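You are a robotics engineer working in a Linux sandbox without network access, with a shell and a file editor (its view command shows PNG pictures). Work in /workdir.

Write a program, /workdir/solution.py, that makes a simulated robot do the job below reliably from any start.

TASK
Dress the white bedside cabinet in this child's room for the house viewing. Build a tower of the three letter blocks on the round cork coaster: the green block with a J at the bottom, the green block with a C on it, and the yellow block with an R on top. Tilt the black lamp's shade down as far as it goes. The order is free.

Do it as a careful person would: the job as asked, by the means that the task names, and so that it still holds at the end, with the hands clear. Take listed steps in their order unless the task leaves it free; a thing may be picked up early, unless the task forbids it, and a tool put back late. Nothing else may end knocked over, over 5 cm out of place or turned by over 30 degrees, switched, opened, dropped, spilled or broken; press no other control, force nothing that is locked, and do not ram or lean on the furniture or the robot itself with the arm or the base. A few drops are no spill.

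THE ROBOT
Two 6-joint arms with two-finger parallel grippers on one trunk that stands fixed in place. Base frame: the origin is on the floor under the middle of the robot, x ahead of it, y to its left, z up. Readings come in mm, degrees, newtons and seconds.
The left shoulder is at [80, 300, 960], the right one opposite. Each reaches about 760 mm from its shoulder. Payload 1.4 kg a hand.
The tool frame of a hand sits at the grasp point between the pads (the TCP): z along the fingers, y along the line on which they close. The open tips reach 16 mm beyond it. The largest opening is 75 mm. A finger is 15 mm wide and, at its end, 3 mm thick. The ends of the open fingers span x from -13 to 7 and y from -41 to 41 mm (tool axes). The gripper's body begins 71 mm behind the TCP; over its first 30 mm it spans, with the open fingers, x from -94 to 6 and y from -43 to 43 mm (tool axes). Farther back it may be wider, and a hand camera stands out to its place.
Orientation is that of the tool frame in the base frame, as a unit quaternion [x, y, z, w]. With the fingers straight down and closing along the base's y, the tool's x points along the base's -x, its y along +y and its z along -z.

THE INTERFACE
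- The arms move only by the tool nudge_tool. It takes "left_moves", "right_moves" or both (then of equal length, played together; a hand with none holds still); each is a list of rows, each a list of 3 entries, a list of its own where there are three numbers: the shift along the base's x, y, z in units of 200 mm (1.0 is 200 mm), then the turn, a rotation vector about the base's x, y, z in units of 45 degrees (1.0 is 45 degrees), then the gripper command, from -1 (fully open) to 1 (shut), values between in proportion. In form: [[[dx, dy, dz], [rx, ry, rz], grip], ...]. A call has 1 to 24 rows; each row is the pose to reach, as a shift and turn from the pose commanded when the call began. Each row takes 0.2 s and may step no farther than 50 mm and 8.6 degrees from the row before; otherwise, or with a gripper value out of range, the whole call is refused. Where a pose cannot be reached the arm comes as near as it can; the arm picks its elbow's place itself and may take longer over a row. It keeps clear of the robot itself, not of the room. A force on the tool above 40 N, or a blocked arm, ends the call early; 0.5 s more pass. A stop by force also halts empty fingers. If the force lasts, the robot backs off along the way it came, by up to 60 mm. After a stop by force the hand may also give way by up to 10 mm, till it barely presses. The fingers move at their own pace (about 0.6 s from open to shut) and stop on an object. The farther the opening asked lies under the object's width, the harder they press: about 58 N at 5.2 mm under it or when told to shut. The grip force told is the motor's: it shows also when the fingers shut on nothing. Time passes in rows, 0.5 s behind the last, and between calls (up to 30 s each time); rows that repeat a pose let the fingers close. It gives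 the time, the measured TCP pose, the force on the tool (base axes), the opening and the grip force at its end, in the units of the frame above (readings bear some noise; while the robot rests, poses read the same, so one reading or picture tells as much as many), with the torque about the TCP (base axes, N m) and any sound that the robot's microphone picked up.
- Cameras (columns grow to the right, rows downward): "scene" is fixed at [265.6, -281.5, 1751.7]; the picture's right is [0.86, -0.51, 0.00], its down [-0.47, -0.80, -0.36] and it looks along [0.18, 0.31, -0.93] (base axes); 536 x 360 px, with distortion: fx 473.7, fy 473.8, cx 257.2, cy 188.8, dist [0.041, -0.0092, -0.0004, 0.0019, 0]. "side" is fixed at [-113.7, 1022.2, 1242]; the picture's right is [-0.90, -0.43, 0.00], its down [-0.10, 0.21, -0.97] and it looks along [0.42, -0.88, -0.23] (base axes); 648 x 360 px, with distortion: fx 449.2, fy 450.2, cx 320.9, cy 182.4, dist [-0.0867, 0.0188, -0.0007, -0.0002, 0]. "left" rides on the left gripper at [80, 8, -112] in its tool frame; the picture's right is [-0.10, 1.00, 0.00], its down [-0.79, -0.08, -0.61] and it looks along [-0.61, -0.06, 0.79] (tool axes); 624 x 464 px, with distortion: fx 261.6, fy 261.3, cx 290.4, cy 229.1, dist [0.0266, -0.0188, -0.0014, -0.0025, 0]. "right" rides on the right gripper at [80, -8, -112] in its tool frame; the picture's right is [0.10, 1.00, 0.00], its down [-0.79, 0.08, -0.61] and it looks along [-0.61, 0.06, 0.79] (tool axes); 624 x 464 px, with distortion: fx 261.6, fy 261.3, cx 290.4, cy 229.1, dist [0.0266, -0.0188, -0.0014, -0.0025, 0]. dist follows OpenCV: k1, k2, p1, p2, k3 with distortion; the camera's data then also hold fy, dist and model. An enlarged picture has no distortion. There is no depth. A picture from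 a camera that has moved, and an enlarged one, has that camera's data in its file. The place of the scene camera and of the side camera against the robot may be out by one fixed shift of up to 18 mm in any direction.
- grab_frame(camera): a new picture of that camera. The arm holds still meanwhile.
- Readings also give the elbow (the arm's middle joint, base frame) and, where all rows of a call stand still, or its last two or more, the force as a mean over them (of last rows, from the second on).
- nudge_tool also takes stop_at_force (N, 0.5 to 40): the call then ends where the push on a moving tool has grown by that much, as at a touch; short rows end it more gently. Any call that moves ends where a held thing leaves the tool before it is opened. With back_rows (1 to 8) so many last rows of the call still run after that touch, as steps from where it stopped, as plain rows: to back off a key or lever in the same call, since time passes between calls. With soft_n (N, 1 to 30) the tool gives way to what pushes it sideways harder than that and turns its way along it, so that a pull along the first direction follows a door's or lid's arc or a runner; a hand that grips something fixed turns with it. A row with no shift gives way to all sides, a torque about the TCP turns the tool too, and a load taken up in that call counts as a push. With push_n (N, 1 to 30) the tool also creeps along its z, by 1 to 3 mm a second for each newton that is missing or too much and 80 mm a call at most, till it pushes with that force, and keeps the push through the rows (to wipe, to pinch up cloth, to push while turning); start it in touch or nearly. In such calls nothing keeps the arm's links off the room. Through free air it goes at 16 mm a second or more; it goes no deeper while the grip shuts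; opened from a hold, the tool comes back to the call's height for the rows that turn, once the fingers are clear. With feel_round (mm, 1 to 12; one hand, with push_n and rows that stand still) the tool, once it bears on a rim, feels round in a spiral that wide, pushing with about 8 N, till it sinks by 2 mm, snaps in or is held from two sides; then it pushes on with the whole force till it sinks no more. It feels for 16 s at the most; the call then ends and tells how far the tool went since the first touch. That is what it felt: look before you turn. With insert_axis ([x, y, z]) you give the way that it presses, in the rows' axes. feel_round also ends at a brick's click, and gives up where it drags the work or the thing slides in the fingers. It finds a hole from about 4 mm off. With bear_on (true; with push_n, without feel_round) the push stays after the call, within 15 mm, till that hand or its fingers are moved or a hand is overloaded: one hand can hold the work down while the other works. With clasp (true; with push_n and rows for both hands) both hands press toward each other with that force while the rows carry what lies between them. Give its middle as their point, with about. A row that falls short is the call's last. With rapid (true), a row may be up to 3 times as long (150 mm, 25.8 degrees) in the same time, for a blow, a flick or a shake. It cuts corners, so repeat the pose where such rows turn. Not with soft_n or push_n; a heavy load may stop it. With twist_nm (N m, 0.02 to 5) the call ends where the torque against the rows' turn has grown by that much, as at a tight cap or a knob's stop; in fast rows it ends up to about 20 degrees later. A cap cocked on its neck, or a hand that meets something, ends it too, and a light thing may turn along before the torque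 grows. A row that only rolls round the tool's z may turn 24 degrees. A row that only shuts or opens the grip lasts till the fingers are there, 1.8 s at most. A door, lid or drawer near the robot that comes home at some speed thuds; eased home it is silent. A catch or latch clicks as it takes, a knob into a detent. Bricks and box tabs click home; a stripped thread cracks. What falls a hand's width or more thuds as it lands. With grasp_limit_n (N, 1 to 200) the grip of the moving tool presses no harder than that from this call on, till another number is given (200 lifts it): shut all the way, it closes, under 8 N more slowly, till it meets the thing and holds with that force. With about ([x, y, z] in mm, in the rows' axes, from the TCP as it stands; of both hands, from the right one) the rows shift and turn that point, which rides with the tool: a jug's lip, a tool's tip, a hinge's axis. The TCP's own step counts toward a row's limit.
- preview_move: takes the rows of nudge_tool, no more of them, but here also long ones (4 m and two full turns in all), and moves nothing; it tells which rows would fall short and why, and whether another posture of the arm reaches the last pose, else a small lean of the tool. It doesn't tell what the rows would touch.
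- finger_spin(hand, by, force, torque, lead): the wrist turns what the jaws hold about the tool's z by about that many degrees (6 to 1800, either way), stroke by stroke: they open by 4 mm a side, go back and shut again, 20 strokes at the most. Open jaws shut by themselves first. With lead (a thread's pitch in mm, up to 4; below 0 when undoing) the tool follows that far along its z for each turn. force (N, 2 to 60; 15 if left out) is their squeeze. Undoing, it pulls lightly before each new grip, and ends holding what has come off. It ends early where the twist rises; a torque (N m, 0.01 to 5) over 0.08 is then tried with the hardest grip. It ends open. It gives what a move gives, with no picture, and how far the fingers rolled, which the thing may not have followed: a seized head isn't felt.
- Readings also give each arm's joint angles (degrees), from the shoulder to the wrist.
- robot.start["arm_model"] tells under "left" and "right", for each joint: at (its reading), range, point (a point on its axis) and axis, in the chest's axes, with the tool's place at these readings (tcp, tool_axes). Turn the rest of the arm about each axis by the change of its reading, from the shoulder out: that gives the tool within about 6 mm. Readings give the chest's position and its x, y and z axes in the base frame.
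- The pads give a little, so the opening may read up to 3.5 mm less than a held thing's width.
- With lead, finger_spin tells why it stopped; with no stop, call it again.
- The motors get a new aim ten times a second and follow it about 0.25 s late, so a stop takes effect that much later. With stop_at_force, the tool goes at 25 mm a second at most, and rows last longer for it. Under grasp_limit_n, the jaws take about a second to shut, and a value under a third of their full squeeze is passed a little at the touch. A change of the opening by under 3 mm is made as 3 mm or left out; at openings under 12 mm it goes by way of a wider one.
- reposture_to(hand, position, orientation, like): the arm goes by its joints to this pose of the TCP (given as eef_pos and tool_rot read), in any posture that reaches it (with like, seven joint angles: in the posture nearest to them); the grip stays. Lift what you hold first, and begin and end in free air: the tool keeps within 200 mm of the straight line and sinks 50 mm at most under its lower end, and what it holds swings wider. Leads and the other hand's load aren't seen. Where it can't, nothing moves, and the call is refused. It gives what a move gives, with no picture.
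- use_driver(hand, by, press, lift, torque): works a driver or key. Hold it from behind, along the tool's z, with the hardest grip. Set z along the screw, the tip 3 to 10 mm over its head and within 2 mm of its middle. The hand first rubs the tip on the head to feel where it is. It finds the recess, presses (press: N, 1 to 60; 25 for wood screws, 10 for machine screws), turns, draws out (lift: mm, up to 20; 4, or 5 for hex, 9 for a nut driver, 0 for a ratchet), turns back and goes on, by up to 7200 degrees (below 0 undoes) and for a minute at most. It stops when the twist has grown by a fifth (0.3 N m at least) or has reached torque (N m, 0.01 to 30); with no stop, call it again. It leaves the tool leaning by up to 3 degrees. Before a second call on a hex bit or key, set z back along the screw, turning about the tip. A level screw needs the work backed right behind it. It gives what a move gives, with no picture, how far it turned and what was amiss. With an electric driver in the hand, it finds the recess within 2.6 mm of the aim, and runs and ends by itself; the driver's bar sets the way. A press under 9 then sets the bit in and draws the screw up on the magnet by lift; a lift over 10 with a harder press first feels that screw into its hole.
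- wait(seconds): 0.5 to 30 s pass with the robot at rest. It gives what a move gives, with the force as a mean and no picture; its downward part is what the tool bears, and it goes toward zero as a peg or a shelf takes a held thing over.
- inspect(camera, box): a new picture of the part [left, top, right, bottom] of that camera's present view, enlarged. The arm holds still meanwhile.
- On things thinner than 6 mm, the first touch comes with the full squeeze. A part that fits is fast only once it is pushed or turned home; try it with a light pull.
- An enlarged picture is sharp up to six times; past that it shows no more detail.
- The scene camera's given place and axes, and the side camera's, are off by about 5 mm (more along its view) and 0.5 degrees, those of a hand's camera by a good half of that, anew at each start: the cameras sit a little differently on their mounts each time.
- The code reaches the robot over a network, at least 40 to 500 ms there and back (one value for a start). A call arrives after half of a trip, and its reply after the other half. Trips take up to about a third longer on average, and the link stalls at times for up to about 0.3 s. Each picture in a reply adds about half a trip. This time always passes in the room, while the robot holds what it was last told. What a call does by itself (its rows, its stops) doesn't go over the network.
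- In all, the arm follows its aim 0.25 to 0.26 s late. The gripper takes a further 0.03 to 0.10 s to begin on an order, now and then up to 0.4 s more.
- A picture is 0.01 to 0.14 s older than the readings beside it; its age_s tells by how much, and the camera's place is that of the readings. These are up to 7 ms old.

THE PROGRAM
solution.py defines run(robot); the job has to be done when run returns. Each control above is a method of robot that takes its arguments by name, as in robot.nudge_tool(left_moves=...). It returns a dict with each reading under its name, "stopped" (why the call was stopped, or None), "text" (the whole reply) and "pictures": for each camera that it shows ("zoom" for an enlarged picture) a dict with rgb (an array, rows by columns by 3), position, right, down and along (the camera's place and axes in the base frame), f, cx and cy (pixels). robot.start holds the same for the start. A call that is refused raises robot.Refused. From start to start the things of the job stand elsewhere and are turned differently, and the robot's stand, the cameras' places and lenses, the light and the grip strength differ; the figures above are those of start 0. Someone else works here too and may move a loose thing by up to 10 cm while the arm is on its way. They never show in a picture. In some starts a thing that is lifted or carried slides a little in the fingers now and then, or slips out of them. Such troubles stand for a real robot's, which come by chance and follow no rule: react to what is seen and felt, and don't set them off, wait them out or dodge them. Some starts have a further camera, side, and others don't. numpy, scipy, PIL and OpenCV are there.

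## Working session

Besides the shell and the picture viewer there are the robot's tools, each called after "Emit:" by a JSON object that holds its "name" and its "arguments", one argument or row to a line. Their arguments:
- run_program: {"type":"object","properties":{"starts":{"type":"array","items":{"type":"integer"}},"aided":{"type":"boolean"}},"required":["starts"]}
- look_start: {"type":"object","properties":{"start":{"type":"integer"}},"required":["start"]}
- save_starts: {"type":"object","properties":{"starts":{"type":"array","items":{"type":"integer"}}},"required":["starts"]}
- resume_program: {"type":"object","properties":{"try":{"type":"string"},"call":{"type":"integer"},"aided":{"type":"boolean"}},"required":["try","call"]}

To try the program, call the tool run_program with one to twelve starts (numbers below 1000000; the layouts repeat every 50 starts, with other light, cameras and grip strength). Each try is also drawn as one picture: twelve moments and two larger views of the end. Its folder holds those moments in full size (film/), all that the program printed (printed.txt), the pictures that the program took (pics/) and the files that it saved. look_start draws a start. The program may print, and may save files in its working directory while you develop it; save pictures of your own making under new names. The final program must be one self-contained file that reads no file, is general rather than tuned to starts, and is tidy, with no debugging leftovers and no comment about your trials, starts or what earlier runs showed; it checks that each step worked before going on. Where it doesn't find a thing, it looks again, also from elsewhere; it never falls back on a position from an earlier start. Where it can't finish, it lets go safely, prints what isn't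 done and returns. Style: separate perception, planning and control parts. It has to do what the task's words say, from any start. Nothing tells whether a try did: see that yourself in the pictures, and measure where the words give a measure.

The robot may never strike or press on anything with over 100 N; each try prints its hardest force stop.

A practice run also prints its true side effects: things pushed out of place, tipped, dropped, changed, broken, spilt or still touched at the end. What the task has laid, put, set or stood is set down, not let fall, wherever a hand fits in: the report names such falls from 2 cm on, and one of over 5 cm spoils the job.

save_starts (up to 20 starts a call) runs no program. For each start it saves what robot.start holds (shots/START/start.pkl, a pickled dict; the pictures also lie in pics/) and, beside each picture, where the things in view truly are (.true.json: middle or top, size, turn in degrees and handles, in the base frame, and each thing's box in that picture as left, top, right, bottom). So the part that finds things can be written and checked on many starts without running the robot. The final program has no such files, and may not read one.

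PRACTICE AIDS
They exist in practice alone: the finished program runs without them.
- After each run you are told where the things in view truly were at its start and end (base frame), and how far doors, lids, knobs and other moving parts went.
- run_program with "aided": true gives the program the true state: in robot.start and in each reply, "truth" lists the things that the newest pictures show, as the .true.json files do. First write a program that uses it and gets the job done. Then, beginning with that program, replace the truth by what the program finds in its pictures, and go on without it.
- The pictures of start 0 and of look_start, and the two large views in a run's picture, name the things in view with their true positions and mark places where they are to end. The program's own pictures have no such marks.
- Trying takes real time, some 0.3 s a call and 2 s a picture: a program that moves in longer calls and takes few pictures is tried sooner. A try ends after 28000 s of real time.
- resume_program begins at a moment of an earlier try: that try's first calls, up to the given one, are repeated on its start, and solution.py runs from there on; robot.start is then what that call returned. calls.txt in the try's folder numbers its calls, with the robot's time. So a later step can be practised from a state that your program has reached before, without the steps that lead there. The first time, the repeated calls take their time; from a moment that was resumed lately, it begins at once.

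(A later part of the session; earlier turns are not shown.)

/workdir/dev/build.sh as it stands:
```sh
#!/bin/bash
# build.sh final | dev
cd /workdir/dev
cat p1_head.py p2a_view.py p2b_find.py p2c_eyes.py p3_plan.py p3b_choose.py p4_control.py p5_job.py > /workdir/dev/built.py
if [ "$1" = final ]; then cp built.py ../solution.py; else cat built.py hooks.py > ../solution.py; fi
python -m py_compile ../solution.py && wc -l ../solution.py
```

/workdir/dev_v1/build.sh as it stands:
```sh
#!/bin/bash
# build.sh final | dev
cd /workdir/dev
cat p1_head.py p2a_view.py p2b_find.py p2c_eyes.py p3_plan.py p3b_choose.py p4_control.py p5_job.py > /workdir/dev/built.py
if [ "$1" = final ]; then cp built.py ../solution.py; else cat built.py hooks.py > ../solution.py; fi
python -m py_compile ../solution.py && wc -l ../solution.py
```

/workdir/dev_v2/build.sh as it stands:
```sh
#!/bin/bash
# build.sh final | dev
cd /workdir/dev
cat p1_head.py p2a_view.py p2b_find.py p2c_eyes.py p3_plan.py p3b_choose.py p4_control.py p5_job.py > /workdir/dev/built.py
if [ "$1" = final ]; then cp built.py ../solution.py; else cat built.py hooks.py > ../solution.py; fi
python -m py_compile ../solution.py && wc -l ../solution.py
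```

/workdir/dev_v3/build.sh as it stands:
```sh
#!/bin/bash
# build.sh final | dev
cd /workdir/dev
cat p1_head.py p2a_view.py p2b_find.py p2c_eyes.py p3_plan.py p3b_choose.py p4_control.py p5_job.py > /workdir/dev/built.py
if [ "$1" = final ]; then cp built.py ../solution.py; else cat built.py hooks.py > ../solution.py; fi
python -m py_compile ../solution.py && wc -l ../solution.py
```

Emit:
{"name": "run_program", "arguments": {
  "starts": [246,228,236,248,241,223],
  "aided": true
}}

```text
start 246: the program ran to its end; ended at 263 s after 170 calls; force stops 0; side effects: none; picture: runs/023_start246/film.png
truly, at the start (base frame, mm): letter block middle [491.0, 98.0, 737.0], turned -53.0 degrees; coaster top [600.0, -65.0, 726.0], turned 106.0 degrees; letter block middle [684.0, 87.0, 737.0], turned -16.0 degrees; letter block middle [483.0, -118.0, 737.0], turned -100.0 degrees; lamp shade middle [597.0, -150.0, 1045.0], turned to 33.0 degrees (shut -30.0, open 35.0); desk lamp middle [610.0, -245.0, 871.0], turned -82.0 degrees; lamp switch middle [609.0, -241.0, 1037.0], turned to 90.0 degrees (shut 0.0, open 90.0); coaster middle [600.0, -65.0, 723.0], turned 106.0 degrees
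truly, at the end (base frame, mm): letter block middle [602.0, -67.0, 743.0], turned -35.0 degrees; coaster top [600.0, -65.0, 726.0], turned 106.0 degrees; letter block middle [603.0, -69.0, 777.0], turned -36.0 degrees; letter block middle [605.0, -69.0, 811.0], turned -131.0 degrees; lamp shade middle [597.0, -152.0, 984.0], turned to -30.0 degrees (shut -30.0, open 35.0); lamp switch middle [604.0, -201.0, 1063.0], turned to 90.0 degrees (shut 0.0, open 90.0); desk lamp middle [610.0, -245.0, 871.0], turned -82.0 degrees
truly, parts that move: lamp shade turns from -30 (shut) to 35 (open) degrees: 33 at the start, -30 to 33 on the way, -30 at the end; lamp switch turns from 0 (shut) to 90 (open) degrees: 90 at the start, 90 to 90 on the way, 90 at the end; cabinet left door turns from 0 (shut) to 105 (open) degrees: 0 at the start, 0 to 0 on the way, 0 at the end; tide pools book cover turns from 0 (shut) to 180 (open) degrees: -0 at the start, -0 to -0 on the way, -0 at the end; cabinet right door turns from 0 (shut) to 105 (open) degrees: 0 at the start, 0 to 0 on the way, 0 at the end
Looking again: J is not where it was.
The tower stands and the shade is down.

start 228: the program ran to its end; ended at 215 s after 173 calls; force stops 0; side effects: none; picture: runs/023_start228/film.png
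truly, at the start (base frame, mm): letter block middle [448.0, 114.0, 737.0], turned 37.0 degrees; coaster top [633.0, 0.0, 726.0], turned 179.0 degrees; letter block middle [672.0, 148.0, 737.0], turned -19.0 degrees; letter block middle [484.0, -123.0, 737.0], turned 127.0 degrees; lamp shade middle [597.0, -150.0, 1045.0], turned to 33.0 degrees (shut -30.0, open 35.0); desk lamp middle [610.0, -245.0, 871.0], turned -82.0 degrees; lamp switch middle [609.0, -241.0, 1037.0], turned to 90.0 degrees (shut 0.0, open 90.0); coaster middle [633.0, 0.0, 723.0], turned 179.0 degrees
truly, at the end (base frame, mm): letter block middle [631.0, 0.0, 743.0], turned 60.0 degrees; coaster top [633.0, 0.0, 726.0], turned 179.0 degrees; letter block middle [630.0, -1.0, 777.0], turned -30.0 degrees; letter block middle [632.0, -1.0, 811.0], turned 150.0 degrees; lamp shade middle [597.0, -152.0, 984.0], turned to -30.0 degrees (shut -30.0, open 35.0); lamp switch middle [604.0, -201.0, 1063.0], turned to 90.0 degrees (shut 0.0, open 90.0); desk lamp middle [610.0, -245.0, 871.0], turned -82.0 degrees
truly, parts that move: lamp shade turns from -30 (shut) to 35 (open) degrees: 33 at the start, -30 to 33 on the way, -30 at the end; lamp switch turns from 0 (shut) to 90 (open) degrees: 90 at the start, 90 to 90 on the way, 90 at the end; cabinet left door turns from 0 (shut) to 105 (open) degrees: 0 at the start, 0 to 0 on the way, 0 at the end; tide pools book cover turns from 0 (shut) to 180 (open) degrees: -0 at the start, -0 to -0 on the way, -0 at the end; cabinet right door turns from 0 (shut) to 105 (open) degrees: 0 at the start, 0 to 0 on the way, 0 at the end
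Looking again: C is not where it was.
The tower stands and the shade is down.

start 236: the program ran to its end; ended at 211 s after 158 calls; force stops 0; side effects: none; picture: runs/023_start236/film.png
truly, at the start (base frame, mm): letter block middle [571.0, 148.0, 737.0], turned -19.0 degrees; coaster top [499.0, 19.0, 726.0], turned 120.0 degrees; letter block middle [712.0, 71.0, 737.0], turned 111.0 degrees; letter block middle [448.0, -90.0, 737.0], turned 39.0 degrees; lamp shade middle [597.0, -150.0, 1045.0], turned to 33.0 degrees (shut -30.0, open 35.0); desk lamp middle [610.0, -245.0, 871.0], turned -82.0 degrees; lamp switch middle [609.0, -241.0, 1037.0], turned to 90.0 degrees (shut 0.0, open 90.0); coaster middle [499.0, 19.0, 723.0], turned 120.0 degrees
truly, at the end (base frame, mm): letter block middle [501.0, 16.0, 743.0], turned -35.0 degrees; coaster top [499.0, 19.0, 726.0], turned 120.0 degrees; letter block middle [503.0, 15.0, 777.0], turned 56.0 degrees; letter block middle [503.0, 15.0, 811.0], turned 55.0 degrees; lamp shade middle [597.0, -152.0, 984.0], turned to -30.0 degrees (shut -30.0, open 35.0); lamp switch middle [604.0, -201.0, 1063.0], turned to 90.0 degrees (shut 0.0, open 90.0); desk lamp middle [610.0, -245.0, 871.0], turned -82.0 degrees; coaster middle [499.0, 19.0, 723.0], turned 120.0 degrees
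truly, parts that move: lamp shade turns from -30 (shut) to 35 (open) degrees: 33 at the start, -30 to 33 on the way, -30 at the end; lamp switch turns from 0 (shut) to 90 (open) degrees: 90 at the start, 90 to 90 on the way, 90 at the end; cabinet left door turns from 0 (shut) to 105 (open) degrees: 0 at the start, 0 to 0 on the way, 0 at the end; tide pools book cover turns from 0 (shut) to 180 (open) degrees: -0 at the start, -0 to -0 on the way, -0 at the end; cabinet right door turns from 0 (shut) to 105 (open) degrees: 0 at the start, 0 to 0 on the way, 0 at the end
The tower stands and the shade is down.

start 248: the program ran to its end; ended at 239 s after 153 calls; force stops 0; side effects: none; picture: runs/023_start248/film.png
truly, at the start (base frame, mm): letter block middle [388.0, 41.0, 737.0], turned 59.0 degrees; coaster top [561.0, -9.0, 726.0], turned -106.0 degrees; letter block middle [591.0, 140.0, 737.0], turned 76.0 degrees; letter block middle [390.0, -121.0, 737.0], turned -119.0 degrees; lamp shade middle [547.0, -150.0, 1045.0], turned to 33.0 degrees (shut -30.0, open 35.0); desk lamp middle [560.0, -245.0, 871.0], turned -82.0 degrees; lamp switch middle [559.0, -241.0, 1037.0], turned to 90.0 degrees (shut 0.0, open 90.0); coaster middle [561.0, -9.0, 723.0], turned -106.0 degrees
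truly, at the end (base frame, mm): letter block middle [560.0, -8.0, 743.0], turned 59.0 degrees; coaster top [561.0, -9.0, 726.0], turned -106.0 degrees; letter block middle [562.0, -10.0, 777.0], turned 60.0 degrees; letter block middle [563.0, -10.0, 811.0], turned -120.0 degrees; lamp shade middle [552.0, -152.0, 984.0], turned to -30.0 degrees (shut -30.0, open 35.0); lamp switch middle [558.0, -202.0, 1063.0], turned to 90.0 degrees (shut 0.0, open 90.0); desk lamp middle [562.0, -245.0, 871.0], turned -84.0 degrees; coaster middle [561.0, -9.0, 723.0], turned -106.0 degrees
truly, parts that move: lamp shade turns from -30 (shut) to 35 (open) degrees: 33 at the start, -30 to 33 on the way, -30 at the end; lamp switch turns from 0 (shut) to 90 (open) degrees: 90 at the start, 90 to 90 on the way, 90 at the end; cabinet left door turns from 0 (shut) to 105 (open) degrees: 0 at the start, 0 to 0 on the way, 0 at the end; tide pools book cover turns from 0 (shut) to 180 (open) degrees: -0 at the start, -0 to -0 on the way, -0 at the end; cabinet right door turns from 0 (shut) to 105 (open) degrees: 0 at the start, 0 to 0 on the way, 0 at the end
The tower stands and the shade is down.

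start 241: the program ran to its end; ended at 190 s after 133 calls; force stops 0; side effects: none; picture: runs/023_start241/film.png
truly, at the start (base frame, mm): letter block middle [397.0, 133.0, 737.0], turned -151.0 degrees; coaster top [515.0, 59.0, 726.0], turned 109.0 degrees; letter block middle [578.0, 196.0, 737.0], turned -123.0 degrees; letter block middle [383.0, -55.0, 737.0], turned -150.0 degrees; lamp shade middle [497.0, -100.0, 1045.0], turned to 33.0 degrees (shut -30.0, open 35.0); desk lamp middle [510.0, -195.0, 871.0], turned -82.0 degrees; lamp switch middle [509.0, -191.0, 1037.0], turned to 90.0 degrees (shut 0.0, open 90.0); coaster middle [515.0, 59.0, 723.0], turned 109.0 degrees
truly, at the end (base frame, mm): letter block middle [515.0, 58.0, 743.0], turned -120.0 degrees; coaster top [515.0, 59.0, 726.0], turned 109.0 degrees; letter block middle [515.0, 57.0, 777.0], turned -120.0 degrees; letter block middle [515.0, 57.0, 811.0], turned -119.0 degrees; lamp shade middle [506.0, -102.0, 984.0], turned to -30.0 degrees (shut -30.0, open 35.0); desk lamp middle [514.0, -195.0, 871.0], turned -85.0 degrees; lamp switch middle [510.0, -151.0, 1063.0], turned to 90.0 degrees (shut 0.0, open 90.0); coaster middle [515.0, 59.0, 723.0], turned 109.0 degrees
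truly, parts that move: lamp shade turns from -30 (shut) to 35 (open) degrees: 33 at the start, -30 to 33 on the way, -30 at the end; lamp switch turns from 0 (shut) to 90 (open) degrees: 90 at the start, 90 to 90 on the way, 90 at the end; cabinet left door turns from 0 (shut) to 105 (open) degrees: 0 at the start, 0 to 0 on the way, 0 at the end; cabinet right door turns from 0 (shut) to 105 (open) degrees: 0 at the start, 0 to 0 on the way, 0 at the end
The tower stands and the shade is down.

start 223: the program ran to its end; ended at 224 s after 155 calls; force stops 0; side effects: none; picture: runs/023_start223/film.png
truly, at the start (base frame, mm): letter block middle [518.0, 133.0, 737.0], turned -89.0 degrees; coaster top [562.0, 26.0, 726.0], turned -43.0 degrees; letter block middle [651.0, 156.0, 737.0], turned 19.0 degrees; letter block middle [409.0, -56.0, 737.0], turned -163.0 degrees; lamp shade middle [547.0, -50.0, 1045.0], turned to 33.0 degrees (shut -30.0, open 35.0); desk lamp middle [560.0, -145.0, 871.0], turned -82.0 degrees; lamp switch middle [559.0, -141.0, 1037.0], turned to 90.0 degrees (shut 0.0, open 90.0); coaster middle [562.0, 26.0, 723.0], turned -43.0 degrees
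truly, at the end (base frame, mm): letter block middle [562.0, 24.0, 743.0], turned -159.0 degrees; coaster top [562.0, 26.0, 726.0], turned -43.0 degrees; letter block middle [563.0, 24.0, 777.0], turned -68.0 degrees; letter block middle [564.0, 24.0, 811.0], turned -163.0 degrees; lamp shade middle [549.0, -52.0, 984.0], turned to -30.0 degrees (shut -30.0, open 35.0); desk lamp middle [561.0, -145.0, 871.0], turned -83.0 degrees; lamp switch middle [556.0, -102.0, 1063.0], turned to 90.0 degrees (shut 0.0, open 90.0); coaster middle [562.0, 26.0, 723.0], turned -43.0 degrees
truly, parts that move: lamp shade turns from -30 (shut) to 35 (open) degrees: 33 at the start, -30 to 33 on the way, -30 at the end; lamp switch turns from 0 (shut) to 90 (open) degrees: 90 at the start, 90 to 90 on the way, 90 at the end; cabinet left door turns from 0 (shut) to 105 (open) degrees: 0 at the start, 0 to 0 on the way, 0 at the end; tide pools book cover turns from 0 (shut) to 180 (open) degrees: -0 at the start, -0 to -0 on the way, -0 at the end; cabinet right door turns from 0 (shut) to 105 (open) degrees: 0 at the start, 0 to 0 on the way, 0 at the end
The tower stands and the shade is down.
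```

```bash
cd /workdir/dev && ./build.sh final && cd /workdir && wc -l solution.py && awk 'length>100' solution.py | wc -l && python -c "import ast;ast.parse(open('solution.py').read())" && ls; grep -n "open(\|truth\|pickle\|imwrite" solution.py
```

```text
1766 ../solution.py
1766 solution.py
0
__pycache__
dev
dev_v1
dev_v2
dev_v3
final_run020.py
pics
runs
shots
solution.py
start0
view
```

```bash
cd /workdir && sed -n 1,520p solution.py
```

```text
"""Builds the J-C-R block tower on the cork coaster and tilts the lamp's shade down.

Parts: models of the things, perception, planning, control, and the job itself.
Lengths are in mm and angles in degrees; places are in the robot's base frame.
"""
from dataclasses import dataclass, field, replace

import cv2
import numpy as np
from numpy.lib.stride_tricks import sliding_window_view
from scipy.ndimage import gaussian_filter1d, map_coordinates
from scipy.optimize import least_squares
from scipy.sparse.csgraph import dijkstra
from scipy.spatial.transform import Rotation

UP = np.array([0.0, 0.0, 1.0])


def unit(v):
    return v / np.maximum(np.linalg.norm(v, axis=-1, keepdims=True), 1e-9)


def heading(azimuth):
    """The level unit vector at an azimuth."""
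    a = np.radians(azimuth)
    return np.stack([np.cos(a), np.sin(a), np.zeros_like(a)], -1)


def azimuth_of(v):
    return np.degrees(np.arctan2(v[..., 1], v[..., 0]))


def wrap(angle, period=360.0):
    return (angle + period / 2) % period - period / 2


def turn(vector):
    """The rotation matrix of a rotation vector."""
    return Rotation.from_rotvec(vector, degrees=True).as_matrix()


def turn_vector(matrix):
    return Rotation.from_matrix(matrix).as_rotvec(degrees=True)


def level_distance(a, b):
    return float(np.linalg.norm((a - b)[:2]))


# ======================================================================================
# Models of the things
# ======================================================================================

TOWER = ("J", "C", "R")
COLOUR = {"J": "green", "C": "green", "R": "yellow"}
BLOCK = 34.0
COASTER_RADIUS, COASTER_HEIGHT = 50.0, 6.0
USUAL_TOP = 720.0  # where the search begins; the top's height is then measured
ALLOWED_OFFSET = {"J": 12.0, "C": 6.5, "R": 6.5}  # from the middle of what a block stands on


@dataclass
class Cube:
    """A block: its middle, and its axes as the columns of a matrix."""
    centre: np.ndarray
    axes: np.ndarray

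    @classmethod
    def upright(cls, centre, yaw):
        return cls(np.asarray(centre, float), turn(UP * yaw))

    def squared_to(self, axes):
        """The same cube, its axes renamed so that they lie nearest to the given ones."""
        options = self.axes @ Rotation.create_group("O").as_matrix()
        return Cube(self.centre, options[np.argmax(np.einsum("nij,ij->n", options, axes))])

    def relative_to(self, origin, axes):
        return Cube((self.centre - origin) @ axes, axes.T @ self.axes)

    def placed_at(self, origin, axes):
        return Cube(origin + axes @ self.centre, axes @ self.axes)

    def turned(self, vector):
        return Cube(self.centre, turn(vector) @ self.axes)

    def angle_to(self, other):
        return float(np.linalg.norm(turn_vector(self.squared_to(other.axes).axes @ other.axes.T)))

    @property
    def yaw(self):
        return float(azimuth_of(self.squared_to(np.eye(3)).axes[:, 0]))

    @property
    def lean(self):
        return float(np.degrees(np.arccos(min(1.0, np.abs(self.axes[2]).max()))))

    def corners(self):
        signs = np.array([[x, y, z] for x in (-1, 1) for y in (-1, 1) for z in (-1, 1)])
        return self.centre + signs @ self.axes.T * BLOCK / 2

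    def distance(self, points):
        over = np.abs((points - self.centre) @ self.axes) - BLOCK / 2
        return np.linalg.norm(np.maximum(over, 0), axis=-1) + np.minimum(over.max(-1), 0)


def round_distance(radial, axial):
    """Distance to a round body from how far a point lies beyond its side and its ends."""
    outside = np.hypot(np.maximum(radial, 0), np.maximum(axial, 0))
    return outside + np.minimum(np.maximum(radial, axial), 0)


@dataclass
class Lamp:
    """The lamp: the middle of its foot, where the shade points, and the shade's elevation."""
    foot: np.ndarray
    azimuth: float
    elevation: float

    FOOT_RADIUS, FOOT_HEIGHT = 74.0, 22.0
    HINGE = (45.4, 297.0)  # ahead of the foot's middle, and above it
    STEM = ((-32, 20), (-32, 130), (-24, 195), (-2, 250), (45, 297))  # likewise
    STEM_RADIUS = 12.0
    AXIS_OVER_HINGE = 21.5
    PROFILE = np.array([(-28, 22), (22, 22), (29, 31), (44, 41.5), (72, 49), (100, 54),
                        (119, 57.5)])  # along the shade's axis, and its radius there
    SWITCH_END = -48.0  # along the shade's axis
    LOWEST = -58.0  # the shade's elevation at its lower stop

    @property
    def hinge(self):
        return self.foot + self.HINGE[0] * heading(self.azimuth) + self.HINGE[1] * UP

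    def shade_axes(self):
        """Rows: along the shade towards its mouth, sideways, and up from its axis."""
        ahead, e = heading(self.azimuth), np.radians(self.elevation)
        along = np.cos(e) * ahead + np.sin(e) * UP
        side = np.cross(UP, ahead)
        return np.array([along, side, np.cross(along, side)])

    def on_shade(self, local):
        """Points given in the shade's axes, from its axis above the hinge."""
        return self.hinge + (np.asarray(local) + UP * self.AXIS_OVER_HINGE) @ self.shade_axes()

    def shade_distance(self, points):
        local = (points - self.on_shade(np.zeros(3))) @ self.shade_axes().T
        along, radius = local[..., 0], np.hypot(local[..., 1], local[..., 2])
        return round_distance(radius - np.interp(along, *self.PROFILE.T),
                              np.maximum(along - self.PROFILE[-1, 0], self.SWITCH_END - along))

    def stand_distance(self, points):
        d = points - self.foot
        foot = round_distance(np.hypot(d[..., 0], d[..., 1]) - self.FOOT_RADIUS,
                              d[..., 2] - self.FOOT_HEIGHT)
        ahead, height = np.array(self.STEM, float).T
        off_stem = d - np.interp(d[..., 2], height, ahead)[..., None] * heading(self.azimuth)
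        stem = round_distance(np.hypot(off_stem[..., 0], off_stem[..., 1]) - self.STEM_RADIUS,
                              d[..., 2] - height[-1])
        return np.minimum(foot, stem)


@dataclass
class World:
    """What is known of the things, in the frame of the scene camera."""
    top: float = USUAL_TOP
    coaster: np.ndarray = None  # the middle of its upper face
    lamp: Lamp = None
    blocks: dict = field(default_factory=dict)
    outline: np.ndarray = None  # round the part of the top on which things were seen to stand

    def missing(self):
        names = [name for name in ("coaster", "lamp") if getattr(self, name) is None]
        return names + [f"block {letter}" for letter in TOWER if letter not in self.blocks]

    def with_block(self, letter, cube):
        return replace(self, blocks={**self.blocks, letter: cube})

    def without(self, *letters):
        return replace(self, blocks={k: c for k, c in self.blocks.items() if k not in letters})

    def as_cube(self, name):
        """The pose of a block, given by its letter, or of the "coaster"."""
        return Cube.upright(self.coaster, 0.0) if name == "coaster" else self.blocks[name]

    def extent(self, name):
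        """Points all round a block or the coaster."""
        if name == "coaster":
            return self.coaster + COASTER_RADIUS * heading(np.arange(0.0, 360.0, 30.0))
        return self.blocks[name].corners()

    def seat(self, letter):
        """Where a block's middle belongs."""
        level = TOWER.index(letter)
        if level:
            return self.blocks[TOWER[level - 1]].centre + BLOCK * UP
        return self.coaster + BLOCK / 2 * UP

    def built(self, doubt=0.0):
        """How many blocks, from the bottom up, stand as they should, give or take a doubt (mm)."""
        for count, letter in enumerate(TOWER):
            cube = self.blocks.get(letter)
            if cube is None or self.coaster is None or cube.lean > 1:
                return count
            if np.linalg.norm(cube.centre - self.seat(letter)) > ALLOWED_OFFSET[letter] + doubt:
                return count
        return len(TOWER)

    def under(self, place):
        """The letters of the blocks that bear a block with its middle at a place."""
        return [letter for letter, cube in self.blocks.items()
                if level_distance(cube.centre, place) < 0.7 * BLOCK < place[2] - cube.centre[2]]

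    def covered(self, letter):
        return any(letter in self.under(cube.centre) for cube in self.blocks.values())

    def resting_height(self, centre):
        """The nearest height at which a block's middle can rest at this place."""
        lowest = self.top + BLOCK / 2
        if self.coaster is not None and level_distance(centre, self.coaster) < COASTER_RADIUS:
            lowest += COASTER_HEIGHT
        return lowest + BLOCK * np.clip(np.rint((centre[2] - lowest) / BLOCK), 0, 2)

    def note_outline(self):
        rim = heading(np.arange(0.0, 360.0, 30.0))
        points = [c.centre + BLOCK / 2 * rim for c in self.blocks.values()]
        points += [self.coaster + COASTER_RADIUS * rim, self.lamp.foot + Lamp.FOOT_RADIUS * rim]
        self.outline = cv2.convexHull(np.vstack(points)[:, :2].astype(np.float32))[:, 0]

    def depth_on_top(self, points):
        """How far inside the outline each point lies."""
        return np.array([cv2.pointPolygonTest(self.outline, tuple(p[:2]), True) for p in points])


# ======================================================================================
# Perception
# ======================================================================================

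class View:
    """A picture together with the camera that took it."""

    def __init__(self, picture):
        self.rgb = np.asarray(picture["rgb"], np.float32)
        self.size = np.array(self.rgb.shape[1::-1])
        self.position = np.array(picture["position"], float)
        self.axes = Rotation.from_matrix(
            np.array([picture["right"], picture["down"], picture["along"]], float).T).as_matrix()
        self.focal = np.array([picture["f"], picture.get("fy", picture["f"])], float)
        self.centre = np.array([picture["cx"], picture["cy"]], float)
        self.dist = np.array(picture.get("dist", np.zeros(5)), float)

    def project(self, points):
        local = (points - self.position) @ self.axes
        depth = np.maximum(local[..., 2], 1.0)
        x, y = np.clip(local[..., 0] / depth, -2, 2), np.clip(local[..., 1] / depth, -2, 2)
        k1, k2, p1, p2, k3 = self.dist
        r2 = np.minimum(x * x + y * y, 2.5)
        gain = 1 + r2 * (k1 + r2 * (k2 + r2 * k3))
        bent = np.stack([x * gain + 2 * p1 * x * y + p2 * (r2 + 2 * x * x),
                         y * gain + 2 * p2 * x * y + p1 * (r2 + 2 * y * y)], -1)
        return self.centre + self.focal * bent

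    def ray(self, pixel):
        """The line of sight through a pixel, scaled to unit depth."""
        bent = ((np.asarray(pixel, float) - self.centre) / self.focal).reshape(1, 1, 2)
        return self.axes @ np.append(cv2.undistortPoints(bent, np.eye(3), self.dist).ravel(), 1.0)

    def at_height(self, pixel, height):
        ray = self.ray(pixel)
        return self.position + ray * (height - self.position[2]) / min(ray[2], -1e-3)

    def scale(self, point):
        """Pixels per mm at a point."""
        return self.focal[0] / max((point - self.position) @ self.axes[:, 2], 1.0)

    def shows(self, points):
        pixels = self.project(points)
        return np.all((pixels > 1) & (pixels < self.size - 2), -1)

    def sample(self, image, points):
        pixels = self.project(points)
        return map_coordinates(image, [pixels[..., 1], pixels[..., 0]], order=1, mode="nearest")

    def ink(self, colour, blur):
        """How strongly each pixel shows a colour, whatever the light: about 1 on the paint.
        Bare wood and a block's pale ground show neither green nor yellow."""
        r, g, b = np.moveaxis(cv2.GaussianBlur(self.rgb, (0, 0), max(blur, 0.3)), -1, 0)
        if colour == "green":
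            return (g - r) / (g + r + 30) / 0.2
        if colour == "yellow":
            red_and_green = np.minimum(2 * r - g, 1.9 * g - 0.9 * r)
            return np.maximum((red_and_green - b) / (g + b + 30) / 0.4, 0.1)
        if colour == "cork":
            return (r - b) / (r + b + 30) / 0.25
        return -np.log(np.maximum(r, np.maximum(g, b)) + 12)


def peak(curves, steps):
    """Where each curve (a row) is highest, between the steps, and how high it is there."""
    best = np.clip(curves.argmax(1), 1, len(steps) - 2)
    rows = np.arange(len(curves))
    before, at, after = (curves[rows, best + k] for k in (-1, 0, 1))
    bend = np.maximum(2 * at - before - after, 1e-9)
    return steps[best] + np.clip((after - before) / (2 * bend), -1, 1) * (steps[1] - steps[0]), at


def edge_residual(view, points, outward, tangent):
    """A function that tells how far (mm) model points are seen from these edge points."""
    pixels = view.project(points)
    along = unit(view.project(points + tangent) - pixels)
    across = np.stack([-along[:, 1], along[:, 0]], -1)
    across *= np.sign(np.sum((view.project(points + outward) - pixels) * across, -1))[:, None]
    across /= view.scale(points.mean(0))
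    return lambda model: np.sum((view.project(model) - pixels) * across, -1)


def robust_fit(misses, scale, pull, count):
    """The numbers (so many) that make the misses small, where those far over the scale count
    for little, against a pull towards what is expected. Gives them and the misses left."""
    def residual(x):
        miss = misses(x) / scale
        return np.append(scale * np.sign(miss) * np.sqrt(np.log1p(miss ** 2)), pull(x))

    x = least_squares(residual, np.zeros(count), method="lm", max_nfev=12 * (count + 1)).x
    return x, misses(x)


def hidden_by(view, cubes):
    """A function that tells which points these blocks hide from the camera."""
    def hidden(points):
        sight = unit(view.position - points)[:, None] * np.arange(1.5, 150.0, 3.0)[:, None]
        behind = [(cube.distance(points[:, None] + sight) < 0.5).any(1) for cube in cubes]
        return np.any(behind + [np.zeros(len(points), bool)], axis=0)
    return hidden


# ---- Blocks: every face bears a painted frame, and the frames give the block's pose.

FRAME_MIDDLE, FRAME_WIDTH = 13.55, 1.9


def frame_samples(count):
    """Points along the frames in the block's axes, with their faces' normals, the ways
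    out from the faces' middles and the ways along the frames."""
    ways = np.vstack([np.eye(3), -np.eye(3)])
    rows = [(n * BLOCK / 2 + out * FRAME_MIDDLE + np.cross(n, out) * t, n, out, np.cross(n, out))
            for n in ways for out in ways if n @ out == 0 for t in np.linspace(-10.5, 10.5, count)]
    return np.array(rows).swapaxes(0, 1)


def visible_frames(view, cube, samples, hidden):
    """The samples that face the camera: their points in the block's axes, how squarely they
    are seen, and the samples in the base's axes."""
    placed = samples @ cube.axes.T
    placed[0] += cube.centre
    facing = np.sum(unit(view.position - placed[0]) * placed[1], -1)
    seen = facing > 0.15
    seen[seen] = ~hidden(placed[0][seen])
    return samples[0][seen], facing[seen], placed[:, seen]


def search_cube(view, colour, guesses, radius, hidden):
    """Slides each guess by up to radius (mm) across the picture, to where its frames match.
    Gives the few best that differ from each other."""
    shrink = min(1.0, 0.9 / view.scale(guesses[0].centre))
    ink = np.sqrt(np.maximum(view.ink(colour, 0.45 / shrink) + 0.2, 0))
    ink = cv2.resize(ink, None, fx=shrink, fy=shrink)
    reach = int(radius * view.scale(guesses[0].centre) * shrink) + 1
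    pad = 2 * reach + 2
    windows = sliding_window_view(np.pad(ink, pad, "edge"), (2 * reach + 1,) * 2)
    samples, matches = frame_samples(4), []
    for cube in guesses:
        _, facing, (points, _, outward, _) = visible_frames(view, cube, samples, hidden)
        if not len(points):
            continue
        values = []
        for offset in (0.0, -2.6, 2.6):
            pixels = np.rint((view.project(points + offset * outward) + 0.5) * shrink - 0.5)
            x, y = np.clip(pixels + pad - reach, 0, np.array(windows.shape[1::-1]) - 1).T
            values.append(windows[y.astype(int), x.astype(int)])
        contrast = np.clip(values[0] - np.maximum(values[1], values[2]), 0, 0.25)
        score = np.tensordot(facing / np.sqrt(facing.sum()), contrast, 1).astype(np.float32)
        rows, columns = np.nonzero(score == cv2.dilate(score, np.ones((7, 7), np.uint8)))
        for k in np.argsort(-score[rows, columns])[:2]:
            slide = (np.array([columns[k], rows[k]]) - reach) / shrink
            ray = view.ray(view.project(cube.centre) + slide)
            slid = Cube(view.position + ray * view.focal[0] / view.scale(cube.centre), cube.axes)
            matches.append((score[rows[k], columns[k]], slid))
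    best = []
    for _, cube in sorted(matches, key=lambda match: -match[0])[:40]:
        if not any(np.linalg.norm(np.cross(cube.centre - other.centre, view.axes[:, 2])) < 3
                   and cube.angle_to(other) < 9 for other in best):
            best.append(cube)
    return best[:5]


def refine_cube(view, ink, cube, sway, hidden):
    """Fits the frames to the picture, for a cube whose tilt is known to about sway (degrees).
    Gives the cube and the share of its frames that fit."""
    pixel = 1 / view.scale(cube.centre)
    samples, guessed, share = frame_samples(9), cube.axes, 0.0
    for span in (3.2, 2.6, 2.0, 1.4, 1.0):
        local, facing, (points, _, outward, tangent) = visible_frames(view, cube, samples, hidden)
        steps = np.linspace(-span, span, 31)

        def ink_at(offset):
            return view.sample(ink, points[:, None] + (steps + offset)[:, None] * outward[:, None])

        half, rim = FRAME_WIDTH / 2, max(0.45, 0.8 * pixel)
        rise = np.maximum(ink_at(rim - half) - ink_at(-rim - half), 0)
        fall = np.maximum(ink_at(half - rim) - ink_at(half + rim), 0)
        offset, contrast = peak(np.sqrt(rise * fall), steps)
        good = (contrast > 0.1) & view.shows(points)
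        if good.sum() < 14:
            return cube, 0.0
        edges = points + offset[:, None] * outward
        miss = edge_residual(view, edges[good], outward[good], tangent[good])
        tilted = turn_vector(cube.axes @ guessed.T)[:2]
        x, left = robust_fit(
            lambda x: miss(cube.centre + x[:3] + local[good] @ (turn(x[3:]) @ cube.axes).T),
            0.15 * span, lambda x: 0.3 / sway * (tilted + x[3:5]), 6)
        cube = Cube(cube.centre + x[:3], turn(x[3:]) @ cube.axes)
        fits = np.minimum(contrast[good] / 0.2, 1) / (1 + (left / max(0.3, 0.6 * pixel)) ** 4)
        share = fits @ facing[good] / max(facing.sum(), 20.0)
    return cube, share


def find_cube(view, colour, guesses, radius, sway, others):
    """The block of a colour within about radius (mm) of the guesses, among other blocks, or None.
    It is expected to lean as the first guess does, to about sway (degrees)."""
    hidden, first = hidden_by(view, others), guesses[0]
    sight = first.centre - view.position
    count = int(0.8 * radius / np.linalg.norm(sight) / 0.06)
    guesses = [Cube(cube.centre + 0.06 * k * sight, cube.axes)
               for k in sorted(range(-count, count + 1), key=abs) for cube in guesses]
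    ink = view.ink(colour, max(0.2 * view.scale(first.centre), 0.6))
    best, found = 0.55, None
    for match in search_cube(view, colour, guesses, radius, hidden):
        cube, share = refine_cube(view, ink, match, sway, hidden)
        tilted = turn_vector(cube.squared_to(first.axes).axes @ first.axes.T)[:2]
        share -= 0.004 * np.linalg.norm(tilted)
        if share > best:
            best, found = share, cube
    return found


LETTER_STROKES = {  # width and the points along the stroke, from the face's middle
    "J": [(4.2, [(2, 7.5), (2, -4.5), (1, -6.5)]), (1.2, [(-2, 9.1), (6, 9.1)]),
          (1.5, [(1.5, -7), (-0.5, -8.8), (-3, -9.1), (-5.3, -8.4), (-5.4, -5.6)])],
    "C": [(3.4, [(-4.4, 4.6), (-5.6, 2), (-5.6, -2), (-4.4, -4.6)]),
          (1.3, [(-4, 6), (-1.5, 7.3), (2, 7.6), (5.7, 6.4), (5.7, 4)]),
          (1.3, [(-4, -6), (-1.5, -7.3), (2, -7.4), (5.7, -6.2), (5.7, -3.6)])]}


def read_letter(view, cube):
    """The letter that a green block shows on one of its faces, or None."""
    steps, normals = np.arange(-11, 11.1, 0.25), np.vstack([cube.axes.T, -cube.axes.T])
    best, found = 0.6, None
    for normal, across in zip(normals, np.roll(normals, 1, 0)):
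        middle = cube.centre + normal * BLOCK / 2
        if unit(view.position - middle) @ normal < 0.2:
            continue
        down = np.cross(across, normal)
        points = middle + steps[None, :, None] * across + steps[:, None, None] * down
        face = cv2.GaussianBlur(view.sample(view.ink("green", 0.5), points), (0, 0), 2.5)
        for letter, strokes in LETTER_STROKES.items():
            drawn = np.zeros(face.shape, np.float32)
            for width, stroke in strokes:
                pixels = np.rint((np.array(stroke) * (1, -1) + 11) * 4).astype(np.int32)
                cv2.polylines(drawn, [pixels], False, 1.0, int(width * 4))
            drawn = cv2.GaussianBlur(drawn, (0, 0), 2.5).ravel()
            match = max(np.corrcoef(np.rot90(face, k).ravel(), drawn)[0, 1] for k in range(4))
            if match > best:
                best, found = match, letter
    return found


# ---- Maps of the space before the robot, seen from above, in which things are searched.

CELL = 4.0
MAP_X, MAP_Y = np.arange(220.0, 860.0, CELL), np.arange(-440.0, 440.0, CELL)


def map_points(height):
    return np.stack(np.broadcast_arrays(MAP_X[:, None], MAP_Y[None, :], height), -1)


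def from_above(view, image, height):
    """An image laid on the level plane at a height; 0 where the picture does not reach."""
    points = map_points(height)
    return view.sample(image, points) * view.shows(points)


def map_peaks(score, height, least, count):
    """The places of a map's highest peaks, the highest first."""
    top = (score == cv2.dilate(score, np.ones((9, 9), np.uint8))) & (score > least)
    return list(map_points(height)[top][np.argsort(-score[top])[:count]])


def disc(radius):
    """A filter for maps that takes the mean over a disc."""
    steps = np.arange(-int(radius / CELL), int(radius / CELL) + 1) * CELL
    inside = np.hypot(steps[:, None], steps) <= radius
    return (inside / inside.sum()).astype(np.float32)


def block_spots(view, height):
    """Places at a height where the picture has a small patch of the blocks' colours."""
    r, g, b = np.moveaxis(cv2.GaussianBlur(view.rgb, (0, 0), 0.7), -1, 0)
    paint = np.minimum(g - b, 2.3 * g - b - 1.3 * r) / (g + 40)
    paint = from_above(view, np.clip(paint, 0, 0.4), height)
    score = cv2.filter2D(paint, -1, disc(18)) - cv2.filter2D(paint, -1, disc(60))
    return map_peaks(score, height, 0.04, 6)


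# ---- The coaster: a cork disc on the pale top.

RIM_ROUNDING = 2.0


def coaster_spots(view, height):
    """Places at a height where the picture has a patch of cork's colour and the coaster's size."""
```

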